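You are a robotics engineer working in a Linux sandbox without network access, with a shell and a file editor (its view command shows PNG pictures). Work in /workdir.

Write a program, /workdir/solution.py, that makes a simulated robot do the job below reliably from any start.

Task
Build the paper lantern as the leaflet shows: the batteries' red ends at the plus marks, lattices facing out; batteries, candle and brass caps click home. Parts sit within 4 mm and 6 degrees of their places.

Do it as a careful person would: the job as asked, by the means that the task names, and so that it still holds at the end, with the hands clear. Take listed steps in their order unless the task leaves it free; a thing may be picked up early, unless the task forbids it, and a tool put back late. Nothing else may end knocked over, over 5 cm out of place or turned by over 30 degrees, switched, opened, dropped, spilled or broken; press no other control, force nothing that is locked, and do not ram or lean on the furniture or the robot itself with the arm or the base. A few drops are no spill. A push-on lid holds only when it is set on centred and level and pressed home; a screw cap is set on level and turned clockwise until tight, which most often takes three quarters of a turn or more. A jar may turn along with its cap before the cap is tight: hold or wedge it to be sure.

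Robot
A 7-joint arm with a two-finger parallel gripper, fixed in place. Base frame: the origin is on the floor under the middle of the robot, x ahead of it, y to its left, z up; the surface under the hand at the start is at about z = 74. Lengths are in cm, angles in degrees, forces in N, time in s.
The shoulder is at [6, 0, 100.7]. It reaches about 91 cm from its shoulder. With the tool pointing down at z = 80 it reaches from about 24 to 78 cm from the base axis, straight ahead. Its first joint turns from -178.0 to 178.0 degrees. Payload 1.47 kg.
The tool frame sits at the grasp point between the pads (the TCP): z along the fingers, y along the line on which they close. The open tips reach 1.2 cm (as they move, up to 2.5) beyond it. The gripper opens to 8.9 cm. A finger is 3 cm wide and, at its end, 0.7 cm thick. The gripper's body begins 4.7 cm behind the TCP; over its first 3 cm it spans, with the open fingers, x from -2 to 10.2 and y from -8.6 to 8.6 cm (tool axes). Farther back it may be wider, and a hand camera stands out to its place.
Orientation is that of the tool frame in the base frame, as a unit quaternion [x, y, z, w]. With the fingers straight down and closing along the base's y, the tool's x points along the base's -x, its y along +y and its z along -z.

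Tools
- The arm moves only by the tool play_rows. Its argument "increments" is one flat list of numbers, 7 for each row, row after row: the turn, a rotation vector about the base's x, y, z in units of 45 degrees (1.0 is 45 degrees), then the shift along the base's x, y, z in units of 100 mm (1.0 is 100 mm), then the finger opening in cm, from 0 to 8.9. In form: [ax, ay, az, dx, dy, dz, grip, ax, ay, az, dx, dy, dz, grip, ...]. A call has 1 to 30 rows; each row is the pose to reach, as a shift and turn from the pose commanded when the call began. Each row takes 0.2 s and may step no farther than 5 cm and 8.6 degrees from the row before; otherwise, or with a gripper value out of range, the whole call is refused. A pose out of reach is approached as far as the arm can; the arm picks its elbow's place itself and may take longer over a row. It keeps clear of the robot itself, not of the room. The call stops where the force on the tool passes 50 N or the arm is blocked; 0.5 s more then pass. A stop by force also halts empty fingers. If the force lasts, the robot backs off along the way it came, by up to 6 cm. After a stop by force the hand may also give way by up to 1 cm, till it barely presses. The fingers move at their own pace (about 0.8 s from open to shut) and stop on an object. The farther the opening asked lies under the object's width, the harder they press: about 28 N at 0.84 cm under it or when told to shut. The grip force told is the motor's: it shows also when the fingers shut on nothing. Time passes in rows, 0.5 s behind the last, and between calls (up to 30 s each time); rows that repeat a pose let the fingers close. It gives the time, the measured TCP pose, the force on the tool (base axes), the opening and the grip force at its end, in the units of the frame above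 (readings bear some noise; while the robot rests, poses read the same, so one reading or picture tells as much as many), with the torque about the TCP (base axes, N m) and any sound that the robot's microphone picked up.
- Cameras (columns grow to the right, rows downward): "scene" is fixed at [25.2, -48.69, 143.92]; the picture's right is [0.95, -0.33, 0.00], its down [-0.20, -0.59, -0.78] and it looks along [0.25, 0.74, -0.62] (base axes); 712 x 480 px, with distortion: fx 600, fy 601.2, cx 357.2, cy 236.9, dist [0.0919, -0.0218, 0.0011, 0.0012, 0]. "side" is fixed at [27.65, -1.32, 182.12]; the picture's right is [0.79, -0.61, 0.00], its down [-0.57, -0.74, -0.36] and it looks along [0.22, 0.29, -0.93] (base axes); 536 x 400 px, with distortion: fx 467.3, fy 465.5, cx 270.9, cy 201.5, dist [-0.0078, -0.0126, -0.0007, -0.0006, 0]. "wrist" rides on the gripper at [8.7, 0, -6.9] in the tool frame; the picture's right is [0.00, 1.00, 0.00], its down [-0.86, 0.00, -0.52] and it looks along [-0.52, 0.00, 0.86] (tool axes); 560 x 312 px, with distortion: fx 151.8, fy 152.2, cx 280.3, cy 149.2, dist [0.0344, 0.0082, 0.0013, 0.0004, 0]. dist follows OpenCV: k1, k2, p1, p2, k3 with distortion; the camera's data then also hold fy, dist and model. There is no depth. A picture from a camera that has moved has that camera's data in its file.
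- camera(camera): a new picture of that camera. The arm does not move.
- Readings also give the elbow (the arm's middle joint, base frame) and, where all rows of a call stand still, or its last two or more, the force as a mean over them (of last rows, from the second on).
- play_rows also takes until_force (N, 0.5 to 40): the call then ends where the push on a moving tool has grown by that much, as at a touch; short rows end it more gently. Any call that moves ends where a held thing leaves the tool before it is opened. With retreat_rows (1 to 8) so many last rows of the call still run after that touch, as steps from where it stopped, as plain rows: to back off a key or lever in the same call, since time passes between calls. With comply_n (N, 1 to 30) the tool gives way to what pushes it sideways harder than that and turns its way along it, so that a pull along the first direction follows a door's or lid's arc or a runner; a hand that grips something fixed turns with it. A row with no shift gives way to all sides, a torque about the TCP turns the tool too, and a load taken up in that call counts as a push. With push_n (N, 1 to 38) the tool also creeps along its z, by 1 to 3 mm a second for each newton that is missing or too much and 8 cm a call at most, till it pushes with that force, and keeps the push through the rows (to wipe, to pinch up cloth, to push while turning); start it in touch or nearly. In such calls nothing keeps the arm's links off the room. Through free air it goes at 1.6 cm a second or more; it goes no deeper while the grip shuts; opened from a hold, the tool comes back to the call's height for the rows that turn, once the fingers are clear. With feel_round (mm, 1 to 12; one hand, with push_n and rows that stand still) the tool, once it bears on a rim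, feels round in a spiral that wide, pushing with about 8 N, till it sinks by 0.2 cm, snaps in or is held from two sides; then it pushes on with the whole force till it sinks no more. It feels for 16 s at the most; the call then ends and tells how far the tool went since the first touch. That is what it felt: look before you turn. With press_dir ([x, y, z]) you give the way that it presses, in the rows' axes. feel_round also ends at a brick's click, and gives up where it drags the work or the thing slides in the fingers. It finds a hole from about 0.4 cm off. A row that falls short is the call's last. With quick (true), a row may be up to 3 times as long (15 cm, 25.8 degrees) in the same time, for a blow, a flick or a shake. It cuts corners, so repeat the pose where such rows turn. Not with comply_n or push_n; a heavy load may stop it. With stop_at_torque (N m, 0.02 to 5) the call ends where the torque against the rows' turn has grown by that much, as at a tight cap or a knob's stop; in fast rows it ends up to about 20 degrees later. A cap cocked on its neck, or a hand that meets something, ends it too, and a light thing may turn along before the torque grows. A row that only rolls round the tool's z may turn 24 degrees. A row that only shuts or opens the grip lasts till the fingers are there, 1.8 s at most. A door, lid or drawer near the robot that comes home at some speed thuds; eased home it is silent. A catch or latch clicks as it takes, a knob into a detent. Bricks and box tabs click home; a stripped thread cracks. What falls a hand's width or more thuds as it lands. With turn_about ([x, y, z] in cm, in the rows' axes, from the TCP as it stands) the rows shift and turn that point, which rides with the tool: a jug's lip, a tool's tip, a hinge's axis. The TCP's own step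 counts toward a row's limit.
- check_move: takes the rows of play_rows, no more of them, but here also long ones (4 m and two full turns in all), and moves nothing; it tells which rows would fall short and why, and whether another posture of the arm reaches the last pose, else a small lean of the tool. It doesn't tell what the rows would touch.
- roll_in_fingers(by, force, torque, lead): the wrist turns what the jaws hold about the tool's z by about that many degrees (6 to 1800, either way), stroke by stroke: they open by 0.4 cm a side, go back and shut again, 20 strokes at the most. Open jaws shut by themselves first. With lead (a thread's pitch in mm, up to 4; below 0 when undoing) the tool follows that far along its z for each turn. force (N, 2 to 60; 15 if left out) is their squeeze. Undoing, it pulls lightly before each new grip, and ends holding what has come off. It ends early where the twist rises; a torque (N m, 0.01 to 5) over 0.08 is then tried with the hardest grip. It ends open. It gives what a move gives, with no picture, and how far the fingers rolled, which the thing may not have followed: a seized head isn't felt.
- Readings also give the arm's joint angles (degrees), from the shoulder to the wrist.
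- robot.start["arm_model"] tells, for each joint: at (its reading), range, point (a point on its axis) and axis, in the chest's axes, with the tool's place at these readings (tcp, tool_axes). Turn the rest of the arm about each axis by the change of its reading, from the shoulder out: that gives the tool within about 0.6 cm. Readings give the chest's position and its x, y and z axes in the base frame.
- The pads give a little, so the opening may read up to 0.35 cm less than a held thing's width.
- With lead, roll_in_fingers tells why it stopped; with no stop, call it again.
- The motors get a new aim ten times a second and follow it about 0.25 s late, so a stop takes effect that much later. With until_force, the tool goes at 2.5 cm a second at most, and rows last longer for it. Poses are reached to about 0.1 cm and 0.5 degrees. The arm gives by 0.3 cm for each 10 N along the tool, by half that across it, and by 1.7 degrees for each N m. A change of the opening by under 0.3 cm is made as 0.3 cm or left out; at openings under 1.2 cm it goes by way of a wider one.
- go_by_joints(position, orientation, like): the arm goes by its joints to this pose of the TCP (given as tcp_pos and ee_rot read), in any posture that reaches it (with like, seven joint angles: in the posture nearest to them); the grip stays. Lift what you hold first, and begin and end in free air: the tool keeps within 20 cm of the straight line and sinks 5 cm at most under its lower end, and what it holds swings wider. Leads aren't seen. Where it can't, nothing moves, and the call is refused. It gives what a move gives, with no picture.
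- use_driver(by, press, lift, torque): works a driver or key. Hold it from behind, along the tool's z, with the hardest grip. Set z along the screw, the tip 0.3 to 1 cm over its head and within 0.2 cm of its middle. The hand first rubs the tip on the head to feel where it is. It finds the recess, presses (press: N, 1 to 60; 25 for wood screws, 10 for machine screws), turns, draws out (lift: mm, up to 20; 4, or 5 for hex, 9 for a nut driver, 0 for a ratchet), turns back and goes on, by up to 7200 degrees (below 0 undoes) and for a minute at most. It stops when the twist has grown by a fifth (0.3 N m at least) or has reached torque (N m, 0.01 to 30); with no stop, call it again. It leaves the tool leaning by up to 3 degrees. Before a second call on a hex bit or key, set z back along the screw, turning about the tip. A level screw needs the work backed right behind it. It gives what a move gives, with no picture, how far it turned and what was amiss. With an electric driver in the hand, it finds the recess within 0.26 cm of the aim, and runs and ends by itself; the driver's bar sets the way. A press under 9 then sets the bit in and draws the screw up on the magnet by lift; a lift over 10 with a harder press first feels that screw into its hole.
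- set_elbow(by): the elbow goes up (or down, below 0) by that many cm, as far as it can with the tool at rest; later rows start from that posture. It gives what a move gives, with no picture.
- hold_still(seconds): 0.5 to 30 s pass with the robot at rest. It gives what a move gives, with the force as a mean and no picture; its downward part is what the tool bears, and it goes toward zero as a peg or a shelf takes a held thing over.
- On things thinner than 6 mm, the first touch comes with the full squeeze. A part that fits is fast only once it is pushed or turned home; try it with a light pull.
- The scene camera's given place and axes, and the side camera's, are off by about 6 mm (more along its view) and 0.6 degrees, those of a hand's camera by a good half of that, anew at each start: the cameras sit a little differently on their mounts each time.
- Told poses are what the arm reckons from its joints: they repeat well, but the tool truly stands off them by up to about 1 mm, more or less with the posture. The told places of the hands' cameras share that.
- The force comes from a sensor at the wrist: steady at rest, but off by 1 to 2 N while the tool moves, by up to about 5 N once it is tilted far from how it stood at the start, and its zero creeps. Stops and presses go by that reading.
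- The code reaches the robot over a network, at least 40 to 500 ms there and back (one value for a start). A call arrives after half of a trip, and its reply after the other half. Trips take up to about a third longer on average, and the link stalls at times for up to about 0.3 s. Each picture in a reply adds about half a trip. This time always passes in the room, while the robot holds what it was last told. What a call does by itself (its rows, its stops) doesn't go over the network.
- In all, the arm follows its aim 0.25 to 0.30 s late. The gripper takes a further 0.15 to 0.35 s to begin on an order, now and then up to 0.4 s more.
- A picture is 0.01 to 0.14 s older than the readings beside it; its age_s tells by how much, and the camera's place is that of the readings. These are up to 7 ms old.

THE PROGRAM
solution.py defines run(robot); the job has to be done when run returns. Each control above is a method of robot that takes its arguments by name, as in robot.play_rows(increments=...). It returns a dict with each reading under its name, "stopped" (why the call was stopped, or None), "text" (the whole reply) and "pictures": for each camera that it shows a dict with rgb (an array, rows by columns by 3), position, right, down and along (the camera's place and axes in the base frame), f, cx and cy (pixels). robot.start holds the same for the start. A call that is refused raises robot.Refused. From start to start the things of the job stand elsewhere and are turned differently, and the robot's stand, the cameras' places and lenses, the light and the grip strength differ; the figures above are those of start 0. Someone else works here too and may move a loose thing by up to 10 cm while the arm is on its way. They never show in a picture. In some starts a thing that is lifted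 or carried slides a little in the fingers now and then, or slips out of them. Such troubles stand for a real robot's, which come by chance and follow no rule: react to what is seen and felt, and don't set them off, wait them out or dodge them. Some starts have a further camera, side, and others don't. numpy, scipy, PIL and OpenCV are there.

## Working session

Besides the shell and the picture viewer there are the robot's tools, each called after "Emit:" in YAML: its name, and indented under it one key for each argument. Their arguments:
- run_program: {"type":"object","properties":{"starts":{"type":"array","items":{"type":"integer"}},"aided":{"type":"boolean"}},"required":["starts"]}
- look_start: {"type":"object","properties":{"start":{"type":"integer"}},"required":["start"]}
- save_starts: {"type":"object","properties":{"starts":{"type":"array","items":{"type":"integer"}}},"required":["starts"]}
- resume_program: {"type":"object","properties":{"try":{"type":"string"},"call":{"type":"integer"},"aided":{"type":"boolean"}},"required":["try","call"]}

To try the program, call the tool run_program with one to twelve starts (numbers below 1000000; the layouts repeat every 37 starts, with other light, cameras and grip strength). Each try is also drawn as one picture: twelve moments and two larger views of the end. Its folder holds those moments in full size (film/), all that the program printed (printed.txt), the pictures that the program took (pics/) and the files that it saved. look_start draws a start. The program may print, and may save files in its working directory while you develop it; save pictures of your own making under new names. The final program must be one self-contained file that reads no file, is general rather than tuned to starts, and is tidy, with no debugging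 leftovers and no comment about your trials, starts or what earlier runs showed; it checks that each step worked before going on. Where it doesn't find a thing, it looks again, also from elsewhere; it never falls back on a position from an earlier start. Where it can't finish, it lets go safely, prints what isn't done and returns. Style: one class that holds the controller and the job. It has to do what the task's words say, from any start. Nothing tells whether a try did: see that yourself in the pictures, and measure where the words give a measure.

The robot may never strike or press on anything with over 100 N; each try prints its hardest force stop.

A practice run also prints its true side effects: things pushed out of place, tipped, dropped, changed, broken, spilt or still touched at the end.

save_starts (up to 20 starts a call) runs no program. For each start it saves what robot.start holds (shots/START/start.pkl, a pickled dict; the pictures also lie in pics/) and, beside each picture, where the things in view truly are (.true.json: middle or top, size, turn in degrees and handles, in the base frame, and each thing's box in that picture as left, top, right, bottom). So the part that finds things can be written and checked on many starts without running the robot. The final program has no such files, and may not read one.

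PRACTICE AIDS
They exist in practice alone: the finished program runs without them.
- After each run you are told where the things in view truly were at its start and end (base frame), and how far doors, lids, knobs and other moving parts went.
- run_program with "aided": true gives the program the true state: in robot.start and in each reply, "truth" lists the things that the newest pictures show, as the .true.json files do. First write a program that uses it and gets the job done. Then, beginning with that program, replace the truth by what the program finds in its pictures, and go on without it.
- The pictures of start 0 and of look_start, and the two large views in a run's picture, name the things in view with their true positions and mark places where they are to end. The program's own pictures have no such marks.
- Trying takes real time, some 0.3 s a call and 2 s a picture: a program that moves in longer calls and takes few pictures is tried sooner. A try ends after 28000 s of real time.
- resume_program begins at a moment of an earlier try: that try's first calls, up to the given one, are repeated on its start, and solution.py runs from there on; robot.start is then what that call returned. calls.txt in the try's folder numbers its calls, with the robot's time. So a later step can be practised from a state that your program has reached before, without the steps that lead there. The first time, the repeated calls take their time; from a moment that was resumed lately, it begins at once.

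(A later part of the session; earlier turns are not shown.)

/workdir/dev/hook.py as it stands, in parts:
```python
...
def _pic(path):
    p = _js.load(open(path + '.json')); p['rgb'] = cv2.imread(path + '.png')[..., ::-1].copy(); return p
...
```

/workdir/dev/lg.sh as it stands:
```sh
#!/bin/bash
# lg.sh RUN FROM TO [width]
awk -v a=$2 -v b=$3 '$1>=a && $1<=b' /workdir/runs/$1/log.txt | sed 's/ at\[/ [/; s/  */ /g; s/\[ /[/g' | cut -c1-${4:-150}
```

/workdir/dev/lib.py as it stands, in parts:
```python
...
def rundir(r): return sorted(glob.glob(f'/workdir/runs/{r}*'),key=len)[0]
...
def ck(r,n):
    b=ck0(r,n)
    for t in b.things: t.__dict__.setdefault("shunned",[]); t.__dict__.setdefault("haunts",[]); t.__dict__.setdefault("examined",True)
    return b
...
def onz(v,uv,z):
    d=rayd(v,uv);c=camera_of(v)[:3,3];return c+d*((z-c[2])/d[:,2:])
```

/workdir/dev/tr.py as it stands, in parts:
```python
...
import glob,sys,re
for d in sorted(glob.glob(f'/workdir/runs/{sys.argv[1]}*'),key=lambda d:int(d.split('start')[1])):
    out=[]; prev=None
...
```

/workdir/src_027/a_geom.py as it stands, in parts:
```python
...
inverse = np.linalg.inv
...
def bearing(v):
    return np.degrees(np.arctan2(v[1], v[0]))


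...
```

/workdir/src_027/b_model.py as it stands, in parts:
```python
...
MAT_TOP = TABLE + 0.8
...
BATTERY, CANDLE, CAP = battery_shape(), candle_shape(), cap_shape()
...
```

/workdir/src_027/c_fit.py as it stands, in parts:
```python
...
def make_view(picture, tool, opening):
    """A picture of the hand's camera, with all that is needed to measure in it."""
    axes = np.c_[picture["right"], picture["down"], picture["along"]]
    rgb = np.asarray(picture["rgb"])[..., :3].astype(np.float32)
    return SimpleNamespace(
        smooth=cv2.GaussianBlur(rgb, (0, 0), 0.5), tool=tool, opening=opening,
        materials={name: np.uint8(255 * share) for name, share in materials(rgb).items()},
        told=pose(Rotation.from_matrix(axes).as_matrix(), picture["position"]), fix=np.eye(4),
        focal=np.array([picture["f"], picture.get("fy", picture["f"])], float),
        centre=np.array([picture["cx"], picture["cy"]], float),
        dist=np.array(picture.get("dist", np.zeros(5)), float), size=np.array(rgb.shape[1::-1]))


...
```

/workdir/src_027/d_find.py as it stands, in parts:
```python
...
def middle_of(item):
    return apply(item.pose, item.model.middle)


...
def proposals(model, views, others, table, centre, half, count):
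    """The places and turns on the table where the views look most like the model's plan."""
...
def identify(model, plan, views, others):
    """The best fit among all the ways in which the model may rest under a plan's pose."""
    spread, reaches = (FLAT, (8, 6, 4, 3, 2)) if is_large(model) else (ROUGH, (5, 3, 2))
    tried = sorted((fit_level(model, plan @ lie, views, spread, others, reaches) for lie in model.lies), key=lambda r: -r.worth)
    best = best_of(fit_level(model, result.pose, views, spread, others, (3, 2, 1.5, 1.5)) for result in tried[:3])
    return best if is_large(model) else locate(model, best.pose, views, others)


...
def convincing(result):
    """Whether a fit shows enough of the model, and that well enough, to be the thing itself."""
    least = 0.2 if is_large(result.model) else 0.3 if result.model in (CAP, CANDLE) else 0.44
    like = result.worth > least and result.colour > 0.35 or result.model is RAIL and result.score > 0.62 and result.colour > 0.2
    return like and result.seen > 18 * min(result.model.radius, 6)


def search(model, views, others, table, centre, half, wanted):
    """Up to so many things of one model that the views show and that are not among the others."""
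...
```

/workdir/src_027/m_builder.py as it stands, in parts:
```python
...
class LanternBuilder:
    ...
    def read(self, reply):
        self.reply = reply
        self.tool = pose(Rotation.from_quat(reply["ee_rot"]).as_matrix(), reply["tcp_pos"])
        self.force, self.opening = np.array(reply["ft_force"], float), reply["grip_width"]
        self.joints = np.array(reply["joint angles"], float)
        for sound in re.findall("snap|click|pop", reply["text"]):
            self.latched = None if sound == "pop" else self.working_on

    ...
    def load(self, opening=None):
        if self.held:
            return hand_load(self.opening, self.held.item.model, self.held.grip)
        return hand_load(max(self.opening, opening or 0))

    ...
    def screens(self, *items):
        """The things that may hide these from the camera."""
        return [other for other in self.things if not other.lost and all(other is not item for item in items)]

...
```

```bash
cd /workdir && dev/lg.sh 029_start70 255 500 170 | grep -v "probe\|lowered\|plinth #" | head -70
```

```text
257 493s --- posts cpu 62
263 505s locate #75 post s0.71 c1.00 n1486 [42.08 26.04 80.99] err[-0.01 0.04 -0.04] yaw-1 t0 new 0.72 alone 0.77 0.3 up 1.00 [0.08 0.04 0.04]
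263 505s plan post ('posts', 1) cost 0.8 open 3.8 gap 0.60 tilt 0/0 [0. 0. 10.5 180. -0. 0. ]
265 510s locate #76 post s0.71 c1.00 n1718 [42.08 26.05 80.98] err[-0.02 0.04 -0.05] yaw-1 t0 new 0.76 alone 0.81 0.3 up 1.00 [-0. 0. -0.01]
270 521s hold #77 post s0.67 c1.00 n269 [42.07 26.04 85.3 ] err[-0.03 0.04 -0.03] yaw-0 t0 [-0.07 0. 0.04] | alt 0.68 n269 [-0.09 0.01 0.1 ] 2.01
272 523s hold #78 post s0.66 c1.00 n269 [36.03 36.32 86.69] err[-0.07 0.02 -0.03] yaw-0 t0 [-0.01 -0. -0.12] | alt 0.66 n269 [-0. -0.01 -0.27] 2.01
278 536s check #81 post s0.84 c1.00 n267 [36.01 36.33 81.86] err[0.01 0.03 0.04] yaw-0 t0 0.07 [0.02 0.01 -0.04] [0.84 0.64 0.81 0.69 0.2 0.21]
278 536s --- posts cpu 67
280 539s refit #82 post s0.71 c0.97 n375 [61.05 27.99 81.9 ] err[-0.04 -0.01 0.07] yaw0 t0 0.71 [0.04 -0.08 -0. ] [-0.02 0.63 0.17]
280 539s plan post ('posts', 2) cost 1.2 open 3.8 gap 0.60 tilt 1/0 [0. 0. 10.5 180. -0. 0. ]
282 543s refit #83 post s0.74 c0.95 n649 [61.08 28.01 81.9 ] err[-0.02 0.01 0.07] yaw0 t0 0.81 [0.03 0.03 0. ] [0.27 -0.46 -0.09]
287 553s hold #84 post s0.72 c1.00 n260 [61.12 28.03 86.21] err[0.02 0.03 -0.02] yaw0 t0 [-0.01 0.01 0.45] | alt 0.73 n260 [-0.04 0.04 0.55] 2.01
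288 557s MISHAP a post slipped out of the fingers
288 557s TROUBLE a post slipped out of the fingers
288 557s --- posts cpu 68
292 562s haunt #85 post s0.14 c0.40 n618 [47.2 40.38 81.9 ] err[11.21 4.08 0.07] yaw-0 t0 0.17
296 568s found #86 post s0.60 c0.94 n744 [59.39 46.32 75.05] err[-0.07 0.06 0.04] yaw21 t90
302 580s locate #87 post s0.61 c0.97 n1633 [59.44 46.34 75. ] err[-0.03 0.07 -0.01] yaw2 t90 new 0.68 alone 0.68 0.0 up -0.00 [0.05 0.02 -0.05]
302 580s plan post None cost 2.8 open 3.8 gap 0.15 tilt 1/0 [-1.65 0. 2. 127.28 -0. 127.28]
304 588s locate #88 post s0.59 c0.98 n2050 [59.44 46.35 75. ] err[-0.02 0.08 -0. ] yaw0 t90 new 0.62 alone 0.66 0.3 up -0.00 [0. 0.01 0. ]
309 597s hold #89 post s0.73 c1.00 n386 [59.44 46.41 79.21] err[-0.02 0.15 -0.11] yaw19 t90 [0.05 -0.01 -0.69] | alt 0.74 n386 [0.05 -0.02 -0.25] 2.01
311 601s hold #90 post s0.73 c0.96 n386 [41.96 25.96 78.11] err[0.08 0.04 0. ] yaw-12 t90 [0.01 -0.04 0.66] | alt 0.73 n385 [0. -0.05 0.76] 2.01
316 611s --- posts cpu 79
323 620s locate #91 post s0.66 c0.99 n1618 [42.03 25.97 74.99] err[0.05 0.06 -0.01] yaw22 t90 new 0.69 alone 0.70 0.3 up -0.00 [0.03 -0.03 -0.01]
323 620s plan post None cost 7.2 open 3.8 gap 0.60 tilt 38/53 [-2.14 0. 2.25 161.44 -0. 79.61]
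325 627s locate #92 post s0.63 c0.96 n2053 [42.06 25.97 75. ] err[0.08 0.05 -0. ] yaw6 t90 new 0.63 alone 0.65 0.2 up 0.00 [0.03 -0. 0. ]
330 637s hold #93 post s0.73 c0.45 n360 [42.05 25.93 79.25] err[0.07 0.01 -0.05] yaw15 t90 [-0.01 0.04 -0.31] | alt 0.73 n360 [-0. 0.05 -0.27] 2.01
333 643s hold #94 post s0.63 c0.70 n360 [42.06 26.07 83.98] err[-0.04 0.07 0.06] yaw0 t0 [0.01 0.01 0.07] | alt 0.65 n361 [0.02 -0. -0.03] 2.01
338 653s --- posts cpu 83
344 664s locate #95 post s0.71 c1.00 n1152 [42.06 26.08 80.97] err[0.06 0.08 0.04] yaw-1 t0 new 0.71 alone 0.72 0.0 up 1.00 [0.06 0.08 0.02]
344 664s plan post ('posts', 2) cost 0.8 open 3.8 gap 0.60 tilt 0/0 [0. 0. 10.5 127.28 -127.28 0. ]
346 670s locate #96 post s0.71 c1.00 n1386 [42.05 26.08 80.96] err[0.05 0.08 0.04] yaw-1 t0 new 0.76 alone 0.82 0.4 up 1.00 [-0.01 0. -0.01]
350 681s TROUBLE a post slipped out of the fingers
350 681s --- posts cpu 87
352 684s refit #97 post s0.81 c1.00 n458 [66.24 24.07 81.89] err[0.05 0.07 0.07] yaw-1 t0 0.81 [0.1 -0.02 -0.01] [0.13 0.33 -0.89]
352 684s plan post ('posts', 2) cost 1.1 open 3.8 gap 0.60 tilt 0/0 [0. 0. 10.5 180. -0. 0. ]
354 689s refit #98 post s0.79 c0.97 n719 [66.25 24.07 81.88] err[0.05 0.06 0.06] yaw-1 t0 0.77 [0. -0. -0.01] [0.26 -0.03 -0.4 ]
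359 699s hold #99 post s0.73 c1.00 n261 [66.25 24.1 86.21] err[0.05 -0.01 -0.01] yaw1 t0 [-0. -0.03 0.7 ] | alt 0.74 n261 [0.05 -0.06 0.53] 2.01
362 705s hold #100 post s0.78 c1.00 n260 [47.3 40.54 86.72] err[-0.01 0.04 -0. ] yaw0 t0 [0.03 -0.01 -0.43] | alt 0.75 n270 [0.06 -0.03 -0.55] 2.01
368 717s check #103 post s0.86 c1.00 n269 [47.28 40.53 81.89] err[-0.01 0.03 0.06] yaw1 t0 0.07 [0.05 -0.01 -0.01] [0.86 0.65 0.85 0.67 0.2 0.2 ]
368 717s --- posts cpu 88
370 721s refit #104 post s0.74 c1.00 n348 [71.42 20.09 81.9 ] err[0.02 0.1 0.07] yaw1 t0 0.75 [0.12 -0.03 -0. ] [-0.27 0.02 0.31]
370 721s plan post ('posts', 0) cost 1.7 open 3.8 gap 0.60 tilt 7/8 [0. -0.14 10.49 -123.4 -123.4 -8.09]
372 725s refit #105 post s0.73 c0.84 n581 [71.42 20.08 81.89] err[0.03 0.09 0.06] yaw1 t0 0.71 [0. -0.01 -0.01] [0.1 0.24 -0.07]
377 735s hold #106 post s0.64 c0.96 n264 [71.38 20.03 86.24] err[-0.02 0.03 0.02] yaw-0 t0 [-0.09 -0. 0.48] | alt 0.62 n265 [-0.08 -0.01 0.48] 2.01
379 741s hold #107 post s0.65 c1.00 n264 [31.74 47.58 86.66] err[-0.05 -0.02 -0.07] yaw1 t0 [-0.02 0.01 0.03] | alt 0.66 n264 [-0.04 0.03 0.12] 2.01
385 754s check #110 post s0.83 c1.00 n241 [31.78 47.54 81.86] err[-0.02 0.04 0.04] yaw1 t0 0.05 [-0.01 0.02 -0.04] [0.83 0.61 0.24 0.3 0.47 0.42]
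385 754s --- posts cpu 90
389 762s haunt #111 post s0.25 c0.50 n827 [42.09 26.07 80.97] err[-0.41 -0.14 0.04] yaw2 t0 0.13
436 845s TROUBLE a post was not found again
436 845s --- posts cpu 111
440 857s haunt #112 post s0.19 c0.67 n749 [42.15 26.38 80.95] err[-0.36 0.15 0.03] yaw0 t0 0.53
489 952s TROUBLE a post was not found again
489 952s --- posts cpu 132
493 964s haunt #113 post s0.22 c0.55 n756 [42.17 26.38 80.96] err[-0.34 0.15 0.04] yaw0 t0 0.54
```

```bash
cd /workdir && cat > dev/pics.py <<'E'
"pics.py RUN n n n ...: tile wrist pictures (or list with FROM-TO)"
import sys,glob,json,cv2,numpy as np
r=glob.glob(f'/workdir/runs/{sys.argv[1]}*')[0]
if '-' in sys.argv[2]:
    a,b=map(int,sys.argv[2].split('-'))
    for f in sorted(glob.glob(r+'/pics/*wrist.json')):
        n=int(f.split('/')[-1][:3]); p=json.load(open(f))
        if a<=n<=b: print(n,np.round(p['position']).astype(int).tolist(),end='; ')
else:
    ims=[]
    for n in sys.argv[2:]:
        im=cv2.imread(f'{r}/pics/{int(n):03d}_wrist.png'); cv2.putText(im,n,(5,20),0,.7,(0,255,255),2); ims.append(im)
    while len(ims)%3: ims.append(0*ims[0])
    cv2.imwrite('/workdir/v/t1.png',np.vstack([np.hstack(ims[k:k+3]) for k in range(0,len(ims),3)]))
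E
python dev/pics.py 028_start66 24-100; python dev/pics.py 028_start66 51 54 56 62 66 69 73 75 77
```

```text
24 [47, 8, 94]; 26 [40, -22, 100]; 29 [31, -3, 97]; 31 [43, 34, 100]; 34 [36, 56, 97]; 38 [35, -34, 91]; 41 [35, -47, 90]; 44 [37, -47, 87]; 51 [46, -45, 91]; 54 [33, -43, 89]; 56 [46, -50, 85]; 62 [46, -50, 86]; 66 [47, -50, 102]; 69 [51, -20, 97]; 73 [33, -33, 97]; 75 [35, -38, 119]; 77 [51, -17, 120]; 80 [53, 9, 120]; 82 [41, 33, 119]; 84 [18, 46, 119]; 86 [-8, 46, 119]; 89 [8, 64, 111]; 91 [34, 57, 112]; 93 [55, 41, 112]; 95 [67, 18, 111]; 98 [69, -9, 112]; 100 [60, -34, 111]; 
```

View /workdir/v/t1.png

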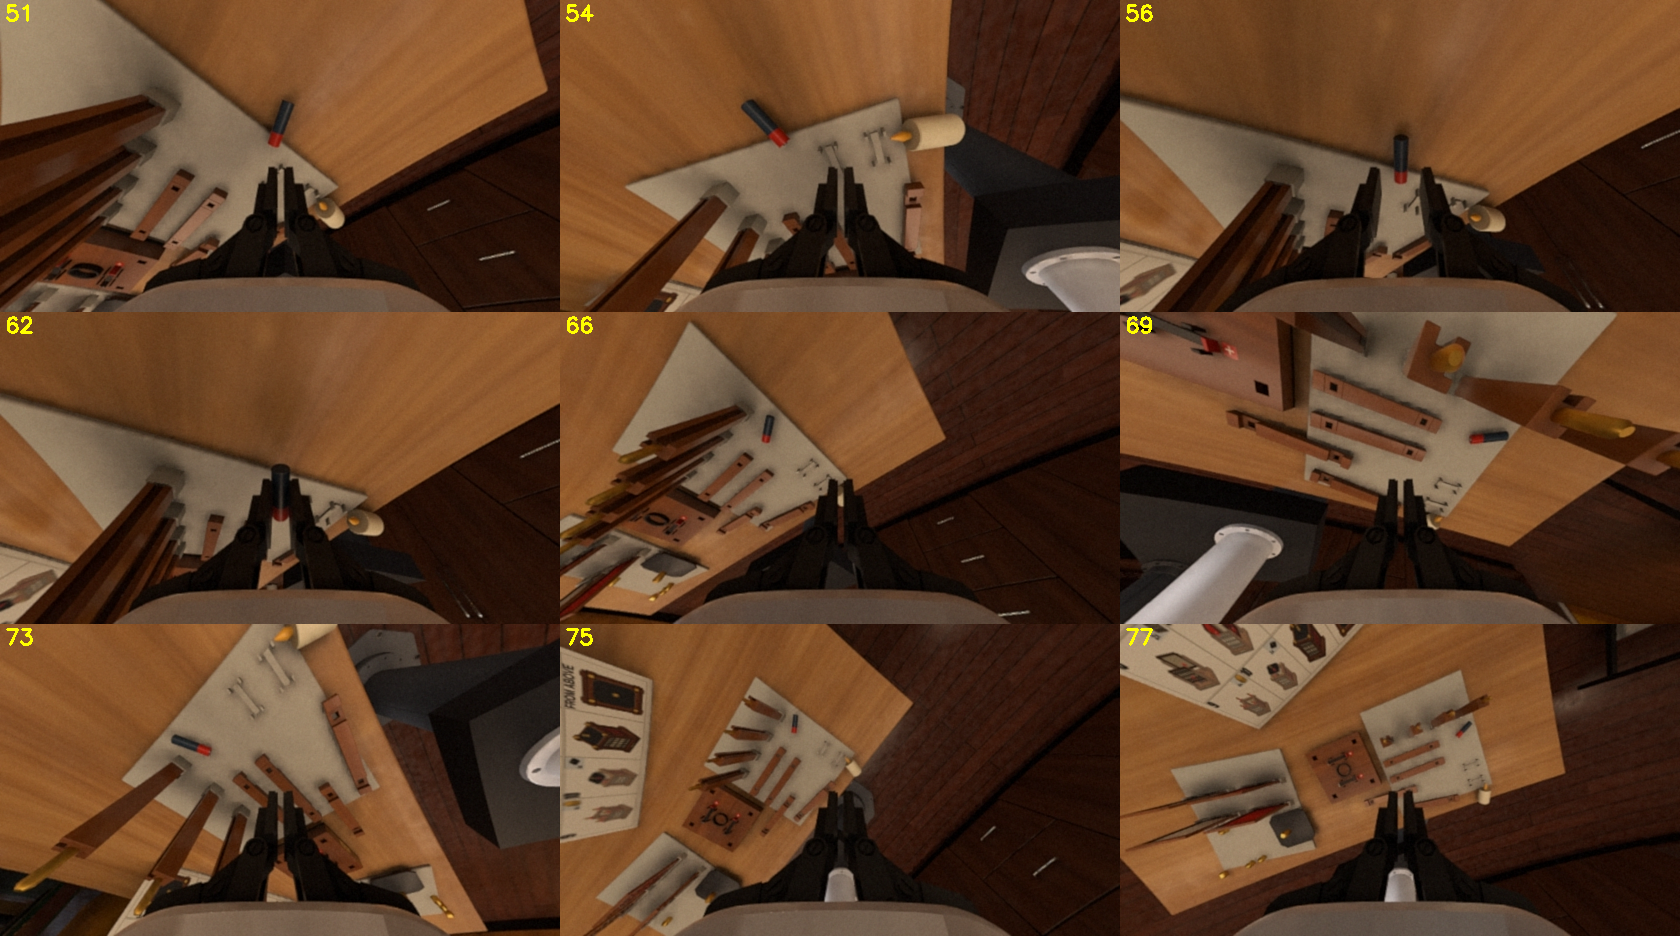

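```bash
cd /workdir && cat >> dev/lib.py <<'E'
def picview(run,n,b,opening=0.5):
    path=f'{rundir(run)}/pics/{n:03d}_wrist'; p=_pic(path); v=make_view(p,np.eye(4),opening); v.tool=v.told@inverse(b.camera); v.fix=b.fix; v.path=path; return v
E
cat > dev/t38.py <<'E'
exec(open('/workdir/dev/lib.py').read())
ns=sorted(int(f.split('_')[-1][:-4]) for f in glob.glob('/workdir/runs/029_start66/ck_*')); print(ns[:4])
b=ck('029_start66',ns[1]); it=[t for t in b.things if t.model is BATTERY and t.carrier is None][0]; it.lost=True
vs=[picview('028_start66',n,b) for n in (66,69,73)]; others=b.screens()
for k in (2,3):
    for plan in proposals(BATTERY,vs[:k],others,b.table,np.r_[middle_of(it)[:2],MAT_TOP],16.5,4):
        r=identify(BATTERY,plan,vs[:k],others); print(k,plan[:3,3],round(bearing(plan[:3,0])),middle_of(r),f's{r.score:.2f} c{r.colour:.2f} n{r.seen:.0f}',convincing(r))
print([onz(v,uv,75.5) for v,uv in zip(vs,((207,117),(368,125),(191,121)))])
E
python dev/t38.py; python dev/pics.py 028_start66 100-300
```

```text
[27, 46, 75, 106]
2 [ 47.83 -34.5   74.8 ] 127 [ 47.69 -34.61  75.48] s0.81 c1.00 n204 True
2 [ 48.5  -32.83  74.8 ] -169 [ 48.53 -32.86  76.27] s0.31 c0.60 n179 False
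2 [ 46.17 -34.5   74.8 ] 64 [ 46.1  -34.71  75.48] s0.26 c0.50 n189 False
2 [ 46.17 -31.5   74.8 ] -64 [ 46.21 -31.65  75.48] s0.38 c0.50 n193 False
3 [ 47.83 -34.5   74.8 ] 127 [ 47.72 -34.6   75.48] s0.78 c1.00 n322 True
3 [ 48.5  -32.83  74.8 ] -169 [ 48.53 -32.86  76.27] s0.28 c0.58 n287 False
3 [ 46.17 -34.5   74.8 ] 64 [ 46.2  -34.76  75.48] s0.25 c0.50 n299 False
3 [ 46.5 -31.5  74.8] -85 [ 46.22 -31.66  75.48] s0.35 c0.50 n300 False
[array([[ 47.69, -34.52,  75.5 ]]), array([[ 47.8 , -34.69,  75.5 ]]), array([[ 47.87, -34.75,  75.5 ]])]
100 [60, -34, 111]; 102 [42, -53, 111]; 105 [31, -33, 113]; 107 [45, -15, 113]; 109 [47, 8, 114]; 111 [36, 29, 113]; 114 [17, 40, 114]; 116 [-6, 40, 113]; 120 [62, -24, 102]; 122 [40, -20, 97]; 127 [54, -45, 97]; 130 [42, -31, 120]; 134 [53, -7, 119]; 136 [50, 19, 119]; 138 [33, 39, 119]; 140 [8, 48, 119]; 144 [-17, 42, 120]; 146 [-2, 63, 112]; 148 [24, 61, 112]; 151 [48, 48, 112]; 154 [64, 27, 111]; 156 [70, 1, 111]; 158 [65, -25, 112]; 160 [50, -46, 112]; 164 [38, -27, 114]; 166 [47, -6, 113]; 168 [44, 17, 113]; 170 [30, 34, 113]; 172 [8, 42, 113]; 174 [-15, 36, 113]; 178 [50, -43, 90]; 182 [45, -26, 93]; 185 [43, -37, 90]; 190 [45, -36, 92]; 192 [39, -54, 86]; 200 [37, -52, 90]; 202 [41, -40, 89]; 204 [41, -42, 87]; 210 [41, -42, 88]; 213 [53, -8, 91]; 222 [53, -8, 95]; 233 [35, -45, 102]; 235 [56, -44, 97]; 237 [51, -20, 97]; 239 [30, -42, 120]; 242 [48, -23, 119]; 244 [54, 3, 120]; 246 [45, 28, 119]; 248 [24, 44, 119]; 250 [-2, 47, 119]; 254 [62, -59, 91]; 256 [67, -53, 90]; 258 [51, -50, 102]; 260 [51, -20, 97]; 263 [33, -37, 97]; 265 [38, -36, 120]; 268 [52, -13, 120]; 270 [52, 13, 119]; 272 [38, 35, 120]; 274 [15, 47, 119]; 276 [-12, 44, 119]; 279 [4, 64, 112]; 281 [30, 59, 112]; 283 [52, 44, 112]; 286 [66, 21, 112]; 288 [70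, -5, 112]; 291 [62, -30, 112]; 293 [45, -50, 112]; 296 [34, -31, 114]; 298 [46, -12, 114]; 
```

```bash
cd /workdir && python dev/pics.py 028_start66 38 41 44; sed -n 42,52p runs/028_start66/calls.txt | tr '\n' ';'; dev/lg.sh 029_start66 27 50 170; sed -n 33,42p runs/029_start66/calls.log | cut -c1-200
```

```text
42 100.5 s camera;43 103.5 s play_rows;44 103.6 s camera;45 105.0 s play_rows;46 107.8 s play_rows;47 110.1 s play_rows;48 111.7 s play_rows;49 111.8 s camera;50 114.6 s play_rows;51 117.5 s play_rows;52 117.7 s camera;27 50s refit #6 mat of the posts s0.63 c0.40 n1777 [45.72 -23.95 75.39] 0.47 [-0.17 -0.08 -0.01] [0.06 0.04 0.09]
27 50s refit #7 mat of the panels s0.59 c0.40 n1705 [47.13 32.38 75.09] 0.45 [-0.01 -0.2 -0.01] [0.01 0.01 0.11]
27 50s refit #8 leaflet s0.63 c1.00 n714 [81.36 1.48 86.55] 0.67 [-0.03 0.05 0. ] [0.01 0.01 0.04]
27 50s found #9 roof s0.75 c0.98 n724 [38.2 23.21 77.12] err[0. 0.01 0.02] yaw0 t0
27 50s found #10 rail s0.72 c1.00 n833 [41.47 -18.76 75.44] err[-0.03 0.04 0.04] yaw-0 t180
27 50s found #11 rail s0.69 c0.95 n885 [46.5 -18.66 75.42] err[-0. 0.14 0.02] yaw0 t180
27 50s found #12 rail s0.61 c1.00 n901 [36.78 -8.47 75.29] err[-0.02 0.03 -0.01] yaw0 t5
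27 50s found #13 rail s0.59 c1.00 n928 [30.34 -19.41 75.42] err[-0.16 -0.01 0.02] yaw-0 t0
27 50s found #14 candle s0.75 c0.89 n232 [27.34 -35. 75.88]
27 50s found #15 battery s0.76 c0.97 n149 [31.17 -38.41 75.48] err[-0.03 -0.01 -0.02] yaw-1 t0
27 50s found #16 battery s0.74 c0.76 n188 [42.16 -40.18 75.12] err[-0.04 0.02 0.02] yaw1 t12
27 50s found #17 cap s0.81 c0.84 n93 [44.89 41.4 75.7 ]
27 50s found #18 cap s0.74 c0.93 n96 [32.45 36.23 75.7 ]
27 50s found #19 cap s0.71 c0.96 n105 [32.07 40.25 75.7 ]
27 50s found #20 cap s0.54 c0.98 n92 [31.61 49.81 74.82]
27 50s --- batteries cpu 22
32 78s locate #21 battery s0.72 c1.00 n267 [31.14 -38.39 75.48] err[-0.06 0.01 -0.02] yaw0 t0 new 0.65 alone 0.62 0.8 up -0.00 [-0.02 0.02 0. ]
32 78s plan battery None cost 0.9 open 2.1 gap 0.28 tilt 0/0 [-2.09 -0.2 1.1 -124.49 -5.91 -124.49]
34 82s locate #22 battery s0.70 c1.00 n413 [31.16 -38.41 75.48] err[-0.04 -0.01 -0.02] yaw0 t0 new 0.68 alone 0.67 0.4 up -0.00 [0.02 -0.03 -0. ]
39 90s hold #23 battery s0.64 c0.94 n92 [31.12 -38.46 79.13] err[-0.08 0.04 -0.07] yaw0 t2 [0. -0.01 0.05] | alt 0.66 n92 [0.03 -0.04 -0.13] 1.36
41 91s hold #24 battery s0.65 c0.99 n92 [33.96 -46.04 77.69] err[-0.04 0.06 -0.01] yaw0 t2 [-0.01 -0.01 -0.52] | alt 0.67 n92 [0.03 -0.05 -0.42] 1.36
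46 100s --- batteries cpu 25
50 104s locate #25 battery s0.75 c1.00 n298 [34.09 -45.97 74.68] err[-0.11 0.03 -0.02] yaw0 t10 new 0.80 alone 0.83 0.8 up 0.00 [0.09 0.03 0.01]
50 104s plan battery ('batteries', 1) cost 1.7 open 3.2 gap 0.12 tilt 0/10 [-2.09 -0.2 -0. -124.49 -5.91 -124.49]
33 82.1 play_rows 7r g2.1  [31.77, -39.35, 80.61] F [-0.2, 0.2, -0.1] T [-0.04, -0.03, -0.01] w 2.12 0.0 [-46, 15, -11, 128, 5, 38, -5] 
34 None camera  {'camera': 'wrist'} None F None T None w None None [] 
35 83.6 play_rows 1r g2.1  [31.77, -39.37, 80.61] F [-0.2, 0.1, -0.3] T [-0.02, -0.02, -0.01] w 2.12 0.0 [-46, 15, -11, 128, 5, 38, -5] 
36 86.4 play_rows 11r g2.1 {'until_force': 5} [31.75, -39.35, 77.56] F [-0.3, 0.1, 0.3] T [-0.02, -0.04, -0.01] w 2.12 0.1 [-46, 19, -11, 128, 7, 33, -6] 
37 87.9 play_rows 2r g0.5  [31.76, -39.36, 77.58] F [-0.1, 0.0, 0.4] T [-0.01, -0.02, -0.01] w 1.36 22.6 [-46, 19, -11, 128, 7, 33, -6] mean force: [-0.17, 0.05, 0.3]
38 89.6 play_rows 5r g0.5  [31.78, -39.34, 81.27] F [-0.2, 0.1, -0.3] T [-0.01, -0.03, -0.02] w 1.36 22.5 [-45, 14, -12, 128, 5, 39, -5] 
39 None camera  {'camera': 'wrist'} None F None T None w None None [] 
40 91.3 play_rows 4r g0.5  [34.54, -47.01, 79.81] F [0.3, -0.1, 0.0] T [0.0, 0.03, -0.01] w 1.36 23.2 [-50, 28, -10, 109, 7, 43, -3] 
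41 None camera  {'camera': 'wrist'} None F None T None w None None [] 
42 92.7 play_rows 2r g0.5  [34.53, -46.96, 79.78] F [0.2, 0.1, -0.2] T [-0.03, 0.02, -0.02] w 1.36 23.4 [-50, 28, -10, 109, 7, 43, -3] 
```

View /workdir/v/t1.png

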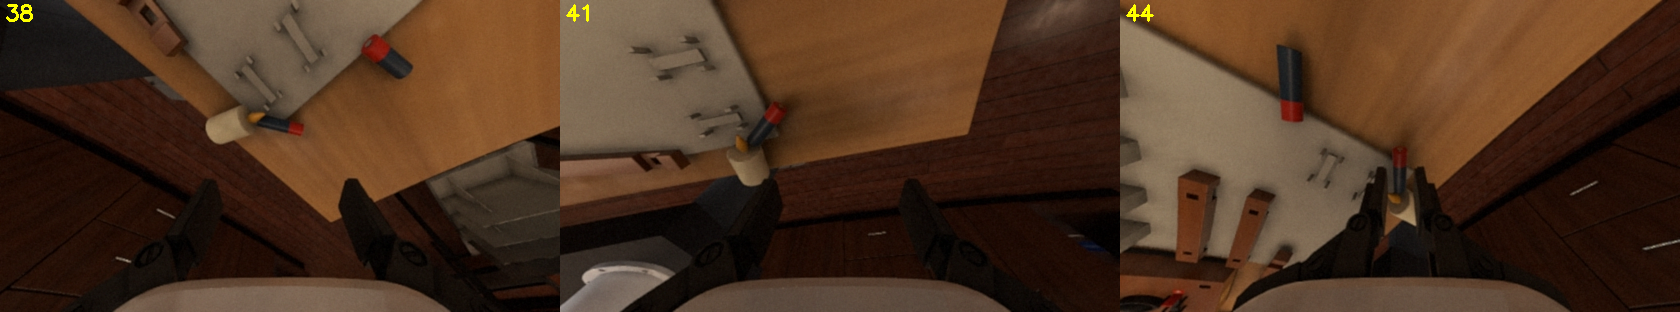

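```bash
cd /workdir && sed -n 25,66p runs/028_start66/calls.txt | sed 's/ s play_rows//; s/ s camera/C/' | tr '\n' ';'; cat runs/028_start66/pics/044_wrist.json | head -c 600; cp runs/028_start66/film/03_115s.png v/t2.png
```

```text
25 48.0C;26 50.5;27 50.7C;28 77.2;29 79.7;30 79.8C;31 82.6;32 82.7C;33 87.6;34 87.8C;35 89.2;36 92.1;37 93.5;38 95.2;39 97.4;40 97.6C;41 100.3;42 100.5C;43 103.5;44 103.6C;45 105.0;46 107.8;47 110.1;48 111.7;49 111.8C;50 114.6;51 117.5;52 117.7C;53 121.7;54 121.8C;55 127.8;56 129.8;57 130.0C;58 134.2;59 134.4C;60 136.5;61 136.7C;62 138.8;63 138.9C;64 141.2;65 141.4C;66 143.5;{"position": [36.69, -46.56, 87.49], "right": [-0.8243, -0.5662, 0.0008], "down": [-0.4829, 0.7037, 0.5211], "along": [-0.2957, 0.4291, -0.8534], "f": 151.8, "cx": 280.3, "cy": 149.2, "fy": 152.2, "dist": [0.0344, 0.0082, 0.0013, 0.0004, 0], "model": "radial", "age_s": 0.034}
```

View /workdir/v/t2.png

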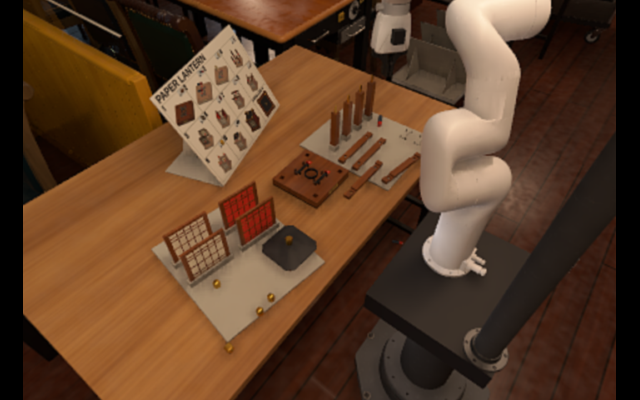

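```bash
cd /workdir && python - <<'E'
import glob,json,numpy as np
r='runs/028_start70'
calls=[l.split() for l in open(r+'/calls.txt')]; cams=[(int(c[0]),float(c[1])) for c in calls if c[3]=='camera']
fs=sorted(glob.glob(r+'/pics/*wrist.json'),key=lambda f:int(f.split('/')[-1].split('_')[0]))[1:]
print(len(fs),len(cams))
for f,(n,t) in zip(fs,cams):
    if 930<t<1250: print(f.split('/')[-1].split('_')[0],n,int(t),np.round(json.load(open(f))['position']).astype(int).tolist(),end='; ')
E
```

```text
321 321
525 475 935 [50, 41, 106]; 527 477 938 [68, 24, 94]; 529 479 941 [64, 11, 92]; 531 481 943 [68, 16, 87]; 536 486 951 [68, 16, 88]; 538 488 956 [46, 53, 103]; 547 496 975 [46, 53, 106]; 549 498 979 [6, 56, 90]; 551 500 982 [-5, 60, 88]; 553 502 985 [6, 59, 87]; 558 507 993 [6, 59, 87]; 560 509 997 [41, 42, 104]; 566 515 1008 [41, 42, 107]; 577 525 1024 [19, 63, 91]; 579 527 1027 [8, 67, 89]; 581 529 1029 [16, 69, 88]; 586 534 1037 [16, 69, 88]; 588 536 1040 [49, 58, 104]; 594 542 1051 [49, 58, 107]; 604 552 1067 [10, 73, 91]; 607 554 1070 [-3, 73, 89]; 609 556 1073 [5, 78, 87]; 614 561 1080 [5, 78, 88]; 616 563 1084 [35, 56, 104]; 622 569 1094 [35, 55, 107]; 633 580 1111 [16, 72, 88]; 635 582 1114 [2, 79, 89]; 638 585 1118 [7, 81, 89]; 643 590 1125 [6, 82, 90]; 647 593 1131 [27, 70, 107]; 649 595 1135 [8, 65, 93]; 651 597 1138 [18, 77, 92]; 653 599 1141 [10, 68, 87]; 656 602 1159 [22, 80, 90]; 661 607 1167 [23, 80, 90]; 665 611 1176 [40, 8, 104]; 667 613 1179 [53, 25, 97]; 669 615 1182 [35, 33, 97]; 671 617 1186 [-8, 46, 120]; 674 619 1189 [18, 46, 119]; 676 621 1191 [41, 33, 119]; 678 623 1193 [53, 9, 119]; 680 625 1196 [51, -17, 120]; 682 627 1198 [35, -38, 120]; 684 629 1201 [42, -53, 111]; 686 631 1203 [60, -34, 112]; 688 633 1206 [69, -9, 112]; 690 635 1209 [67, 18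, 112]; 692 637 1211 [55, 41, 112]; 694 639 1214 [34, 57, 111]; 696 641 1217 [8, 64, 112]; 698 643 1220 [-6, 40, 113]; 700 645 1222 [17, 40, 113]; 702 647 1225 [36, 29, 114]; 704 649 1227 [47, 8, 114]; 706 651 1230 [45, -15, 113]; 708 653 1232 [31, -33, 114]; 710 655 1236 [49, 11, 104]; 712 657 1240 [38, 34, 97]; 714 659 1243 [57, 27, 94]; 
```

```bash
cd /workdir && python dev/pics.py 028_start70 633 638 643 647 651 653 656 661 665; sed -n 584,612p runs/028_start70/calls.txt | sed 's/ s play_rows//; s/ s camera/C/' | tr '\n' ';'
```

```text
584 1118.2;585 1118.4C;586 1119.7;587 1122.4;588 1123.9;589 1125.6;590 1125.7C;591 1129.2;592 1131.0;593 1131.2C;594 1134.9;595 1135.1C;596 1137.8;597 1138.0C;598 1141.2;599 1141.3C;600 1157.8;601 1159.3;602 1159.5C;603 1160.8;604 1163.5;605 1165.2;606 1166.9;607 1167.0C;608 1172.5;609 1174.4;610 1176.3;611 1176.4C;612 1179.0;
```

View /workdir/v/t1.png

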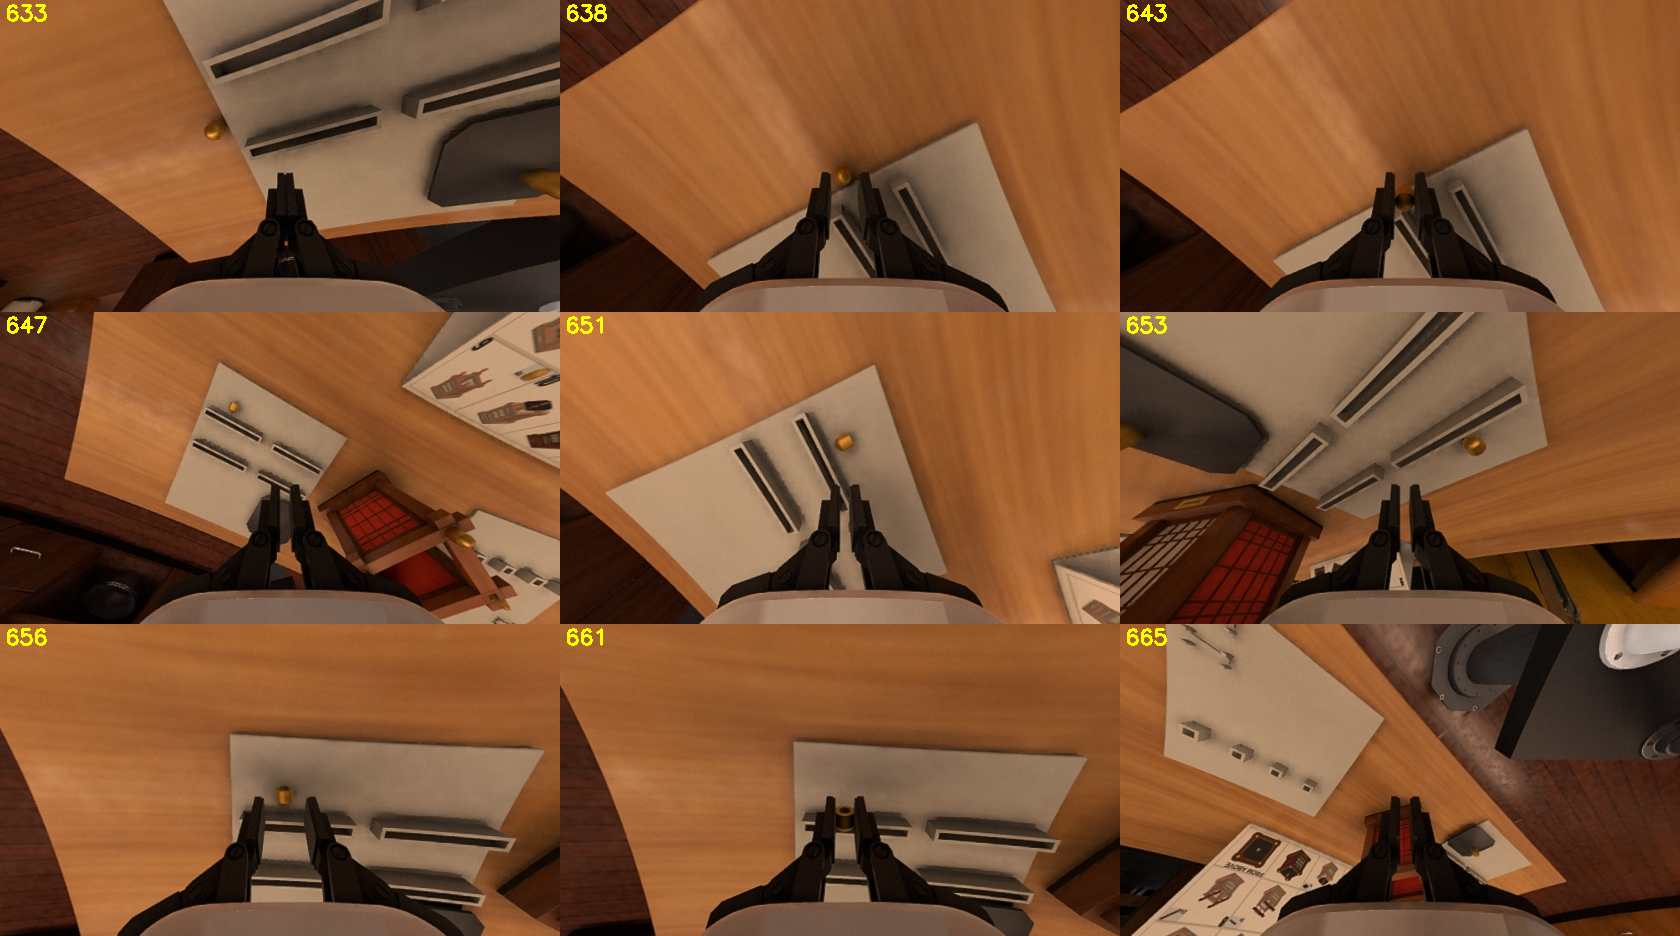

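```bash
cd /workdir && python - <<'E'
import glob,re,numpy as np
for d in sorted(glob.glob('runs/02[1-79]*')):
    try: L=open(d+'/log.txt').read().split('\n'); C={l.split()[0]:l for l in open(d+'/calls.log')}
    except: continue
    for i,l in enumerate(L):
        m=re.match(r'(\d+) \d+s TROUBLE a (.*) slipped',l)
        if m:
            n,k=m.groups(); p=re.search(r'\[([-\d.]+), ([-\d.]+), ([-\d.]+)\]',C[n]); p=np.array(p.groups(),float)
            f=next((x for x in L[i+1:] if re.search(r' (found|haunt) #\d+ '+k,x) and float(re.search(r' s([\d.]+)',x).group(1))>.45),None)
            q=np.array(re.search(r'at\[([^\]]*)\]',f).group(1).split(),float) if f else None
            print(d[5:],n,k,p.round().astype(int).tolist(),'->',None if q is None else (round(np.linalg.norm((q-p)[:2])),round(q[2])))
E
```

```text
021_start30 36 battery [59, 0, 81] -> (47, 77)
022_start10 241 cream panel [36, 56, 105] -> (16, 76)
022_start5 224 post [53, -17, 104] -> (6, 75)
022_start5 2946 rail [38, 40, 87] -> (1, 75)
024_start17 139 candle [63, -4, 81] -> (17, 78)
024_start18 532 cap [45, 14, 93] -> (3, 75)
024_start21 103 battery [84, 2, 81] -> (0, 75)
024_start23 527 cap [9, 47, 81] -> (5, 75)
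024_start23 563 cap [3, 44, 80] -> (2, 75)
024_start25 540 cap [35, 42, 93] -> (7, 75)
024_start26 205 post [67, -35, 92] -> None
024_start29 54 battery [34, -46, 81] -> (0, 75)
024_start29 482 cap [37, 41, 85] -> (1, 76)
025_start23 233 post [72, 9, 92] -> (3, 78)
025_start23 378 cream panel [45, 42, 103] -> (22, 75)
025_start26 87 battery [61, -47, 86] -> (12, 75)
025_start32 68 battery [39, -41, 81] -> (0, 75)
025_start32 507 cap [39, 38, 93] -> (1, 76)
025_start32 563 cap [44, -24, 81] -> (0, 76)
025_start32 577 cap [44, -24, 81] -> (0, 76)
025_start35 216 post [52, -9, 94] -> (6, 75)
025_start36 198 post [46, 31, 95] -> (4, 77)
026_start33 274 post [51, 38, 95] -> (11, 76)
029_start66 504 cap [31, 50, 80] -> (1, 75)
029_start70 288 post [53, 37, 92] -> (12, 75)
029_start70 350 post [42, 26, 91] -> None
```

```bash
cd /workdir && cat dev/t16.py; echo ------; cat dev/t31.py; echo -----; cat dev/t34.py
```

```text
exec(open('/workdir/dev/lib.py').read())
import time
def chain(t,seats,pl,things,table,n=5):
    txt=f'{t.model.name[:4]} r{np.linalg.norm(middle_of(t)[:2]-SHOULDER[:2]):.0f}'
    for k in range(n):
        t0=time.time(); p=best_plan(t,seats,pl,things,table) or best_plan(t,seats,pl,things,table,None,.15)
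        if p is None: return txt+f' NONE({time.time()-t0:.0f}s) at{t.pose[:3,3]} z{t.pose[:3,2]}',None
        txt+=f' {"seat" if p.seat else "stage"}{p.cost:.1f}'+(f'({tilt_of(t.pose@p.grasp):.0f}/{tilt_of(p.place):.0f})' if p.cost>3 else '')+(f'[{time.time()-t0:.0f}s]' if time.time()-t0>6 else '')
        if p.seat: return txt,p
        t.pose=p.goal; t.moves+=1
    return txt+' LOOP',None
def scene(s):
    things,table,out=_U(open(f'/workdir/runs/016_start{s}/collect.pkl','rb')).load()
    for t in things: t.moves=0; t.shunned=[]
    for t,vs in out:
        if t.model in (BATTERY,CANDLE,CAP) and len(vs)>1:
            oth=[o for o in things if o is not t]; t.pose=identify(t.model,plan_under(t,oth),vs[:2],oth).pose
    return things,table,next(t for t in things if t.model is PLINTH)
if sys.argv[0].endswith('t16.py'):
  for s in map(int,sys.argv[1:]):
    things,table,pl=scene(s); res=[]
    for name,seats in leaflet_steps():
        m=seats[0].model
        for t in [t for t in things if t.model is m and t.carrier is not pl and (m is not RAIL or t.pose[2,2]*seats[0].pose[2,2]>0)][:len(seats)]:
            txt,p=chain(t,seats,pl,things,table)
            if p is None or p.cost>3.5 or 'stage' in txt: res.append(txt)
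            seat=p.seat if p else seats[0]; t.pose=pl.pose@seat.pose; t.carrier=pl; seats.remove(seat)
    print(s,'; '.join(res))
------
exec(open('/workdir/dev/t16.py').read())
rng=np.random.default_rng(int(sys.argv[1]))
for s in map(int,sys.argv[2:]):
    things,table,pl=scene(s); steps=dict(leaflet_steps())
    for name in ('batteries','candle','posts','cream panels','red panels'):
        for t,seat in zip([t for t in things if t.model is steps[name][0].model],steps[name]): t.pose=pl.pose@seat.pose; t.carrier=pl
    t=[t for t in things if t.model is RAIL][0]; home=t.pose; oth=[o for o in things if o is not t]; n=0
    while n<4:
        a=rng.random(); p=home[:3,3]*a+pl.pose[:3,3]*(1-a)+rng.normal(size=3)*9
        roll=(90,180,270,180)[n]
        T=flat(*p[:2],ground_height(p,oth)[0],rng.random()*360)@RAIL.lies[roll//30]
        T=settled(RAIL,moved(T,1.5*Z),oth); t.pose=T; t.moves=0
        if cv2.pointPolygonTest(table,tuple(p[:2]),True)<3 or gap(T,[(RAIL.solids,np.eye(4),0)],room_of(oth))<-0.15: continue
        n+=1; print(s,f'roll{roll}',np.round(T[:3,3]),chain(t,steps['lower rails'][1:],pl,things,table)[0],flush=True)
-----
"random drops that roll against things: t34.py SEED N MODELS RUN..."
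exec(open('/workdir/dev/t16.py').read())
import re
rng=np.random.default_rng(int(sys.argv[1])); N=int(sys.argv[2])
STEP={'cap':'brass caps','battery':'batteries','candle':'candle','post':'posts','rail':'lower rails','roof':'roof'}
for run in sys.argv[4:]:
  marks=[(int(l.split()[0]),l) for l in open(rundir(run)+'/log.txt') if ' --- ' in l]
  for name in sys.argv[3].split(','):
    n=[k for k,l in marks if STEP[name] in l][-1]; b=ck(run,n); m=_NAMED[name]
    t=[t for t in b.things if t.model is m and t.carrier is not b.plinth][0]; home=middle_of(t); oth=[o for o in b.things if o is not t]; room=room_of(oth)
    seats=[s for s in dict(b.steps)[STEP[name]] if s.part is None]; k=0; out=[]
    def free(T): return gap(moved(T,0.08*Z),[(m.solids,np.eye(4),0)],room,0.3)>0.03
    while k<N:
        a=rng.random(); p=home*a+b.plinth.pose[:3,3]*(1-a)+rng.normal(size=3)*7
        lies=[L for L in m.lies if abs(L[2,2])<0.1] if name not in('rail','roof') else [m.lies[0]]
        if name=='rail': lies=[m.lies[j] for j in (0,0,3,6)]
        T=flat(*p[:2],ground_height(p,oth)[0],rng.random()*360)@lies[rng.integers(len(lies))]
        if name=='post' and abs(apply(T,m.corners)[:,2].min()-ground_height(p,oth)[0])>0.05: continue
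        if not free(T): continue
        d=unit(np.r_[rng.normal(size=2),0]); 
        for _ in range(int(rng.random()*120*(name in('cap','battery','candle')))):
            U=moved(T,0.1*d); q=apply(U,m.middle)
            if ground_height(q,oth)[0]<ground_height(apply(T,m.middle),oth)[0]-.1: 
                U=moved(U,(ground_height(q,oth)[0]-ground_height(apply(T,m.middle),oth)[0])*Z+d*(m.radius+.3))
            if not free(U): break
            T=U
        if cv2.pointPolygonTest(b.table,tuple(apply(T,m.middle)[:2]),True)<1.5 or np.abs(apply(inverse(b.plinth.pose)@T,m.middle)[:2]).max()<6 and name in('cap','rail','roof'): continue
        t.pose=T; t.moves=0; t.carrier=None; k+=1; at=middle_of(t)
        txt,p=chain(t,seats,b.plinth,b.things,b.table,6)
        if p is None or '[' in txt or txt.count('stage')>2:
            near=[(o.model.name[-6:],round(float(d),1)) for o in oth for d in [np.linalg.norm(room_of([o]).points-at,axis=1).min()] if d<m.radius+3]
            print(' ',run[-7:],txt[:90],at,near,flush=True)
        out.append(p is not None)
    print(run,name,sum(out),'of',N,flush=True)
```

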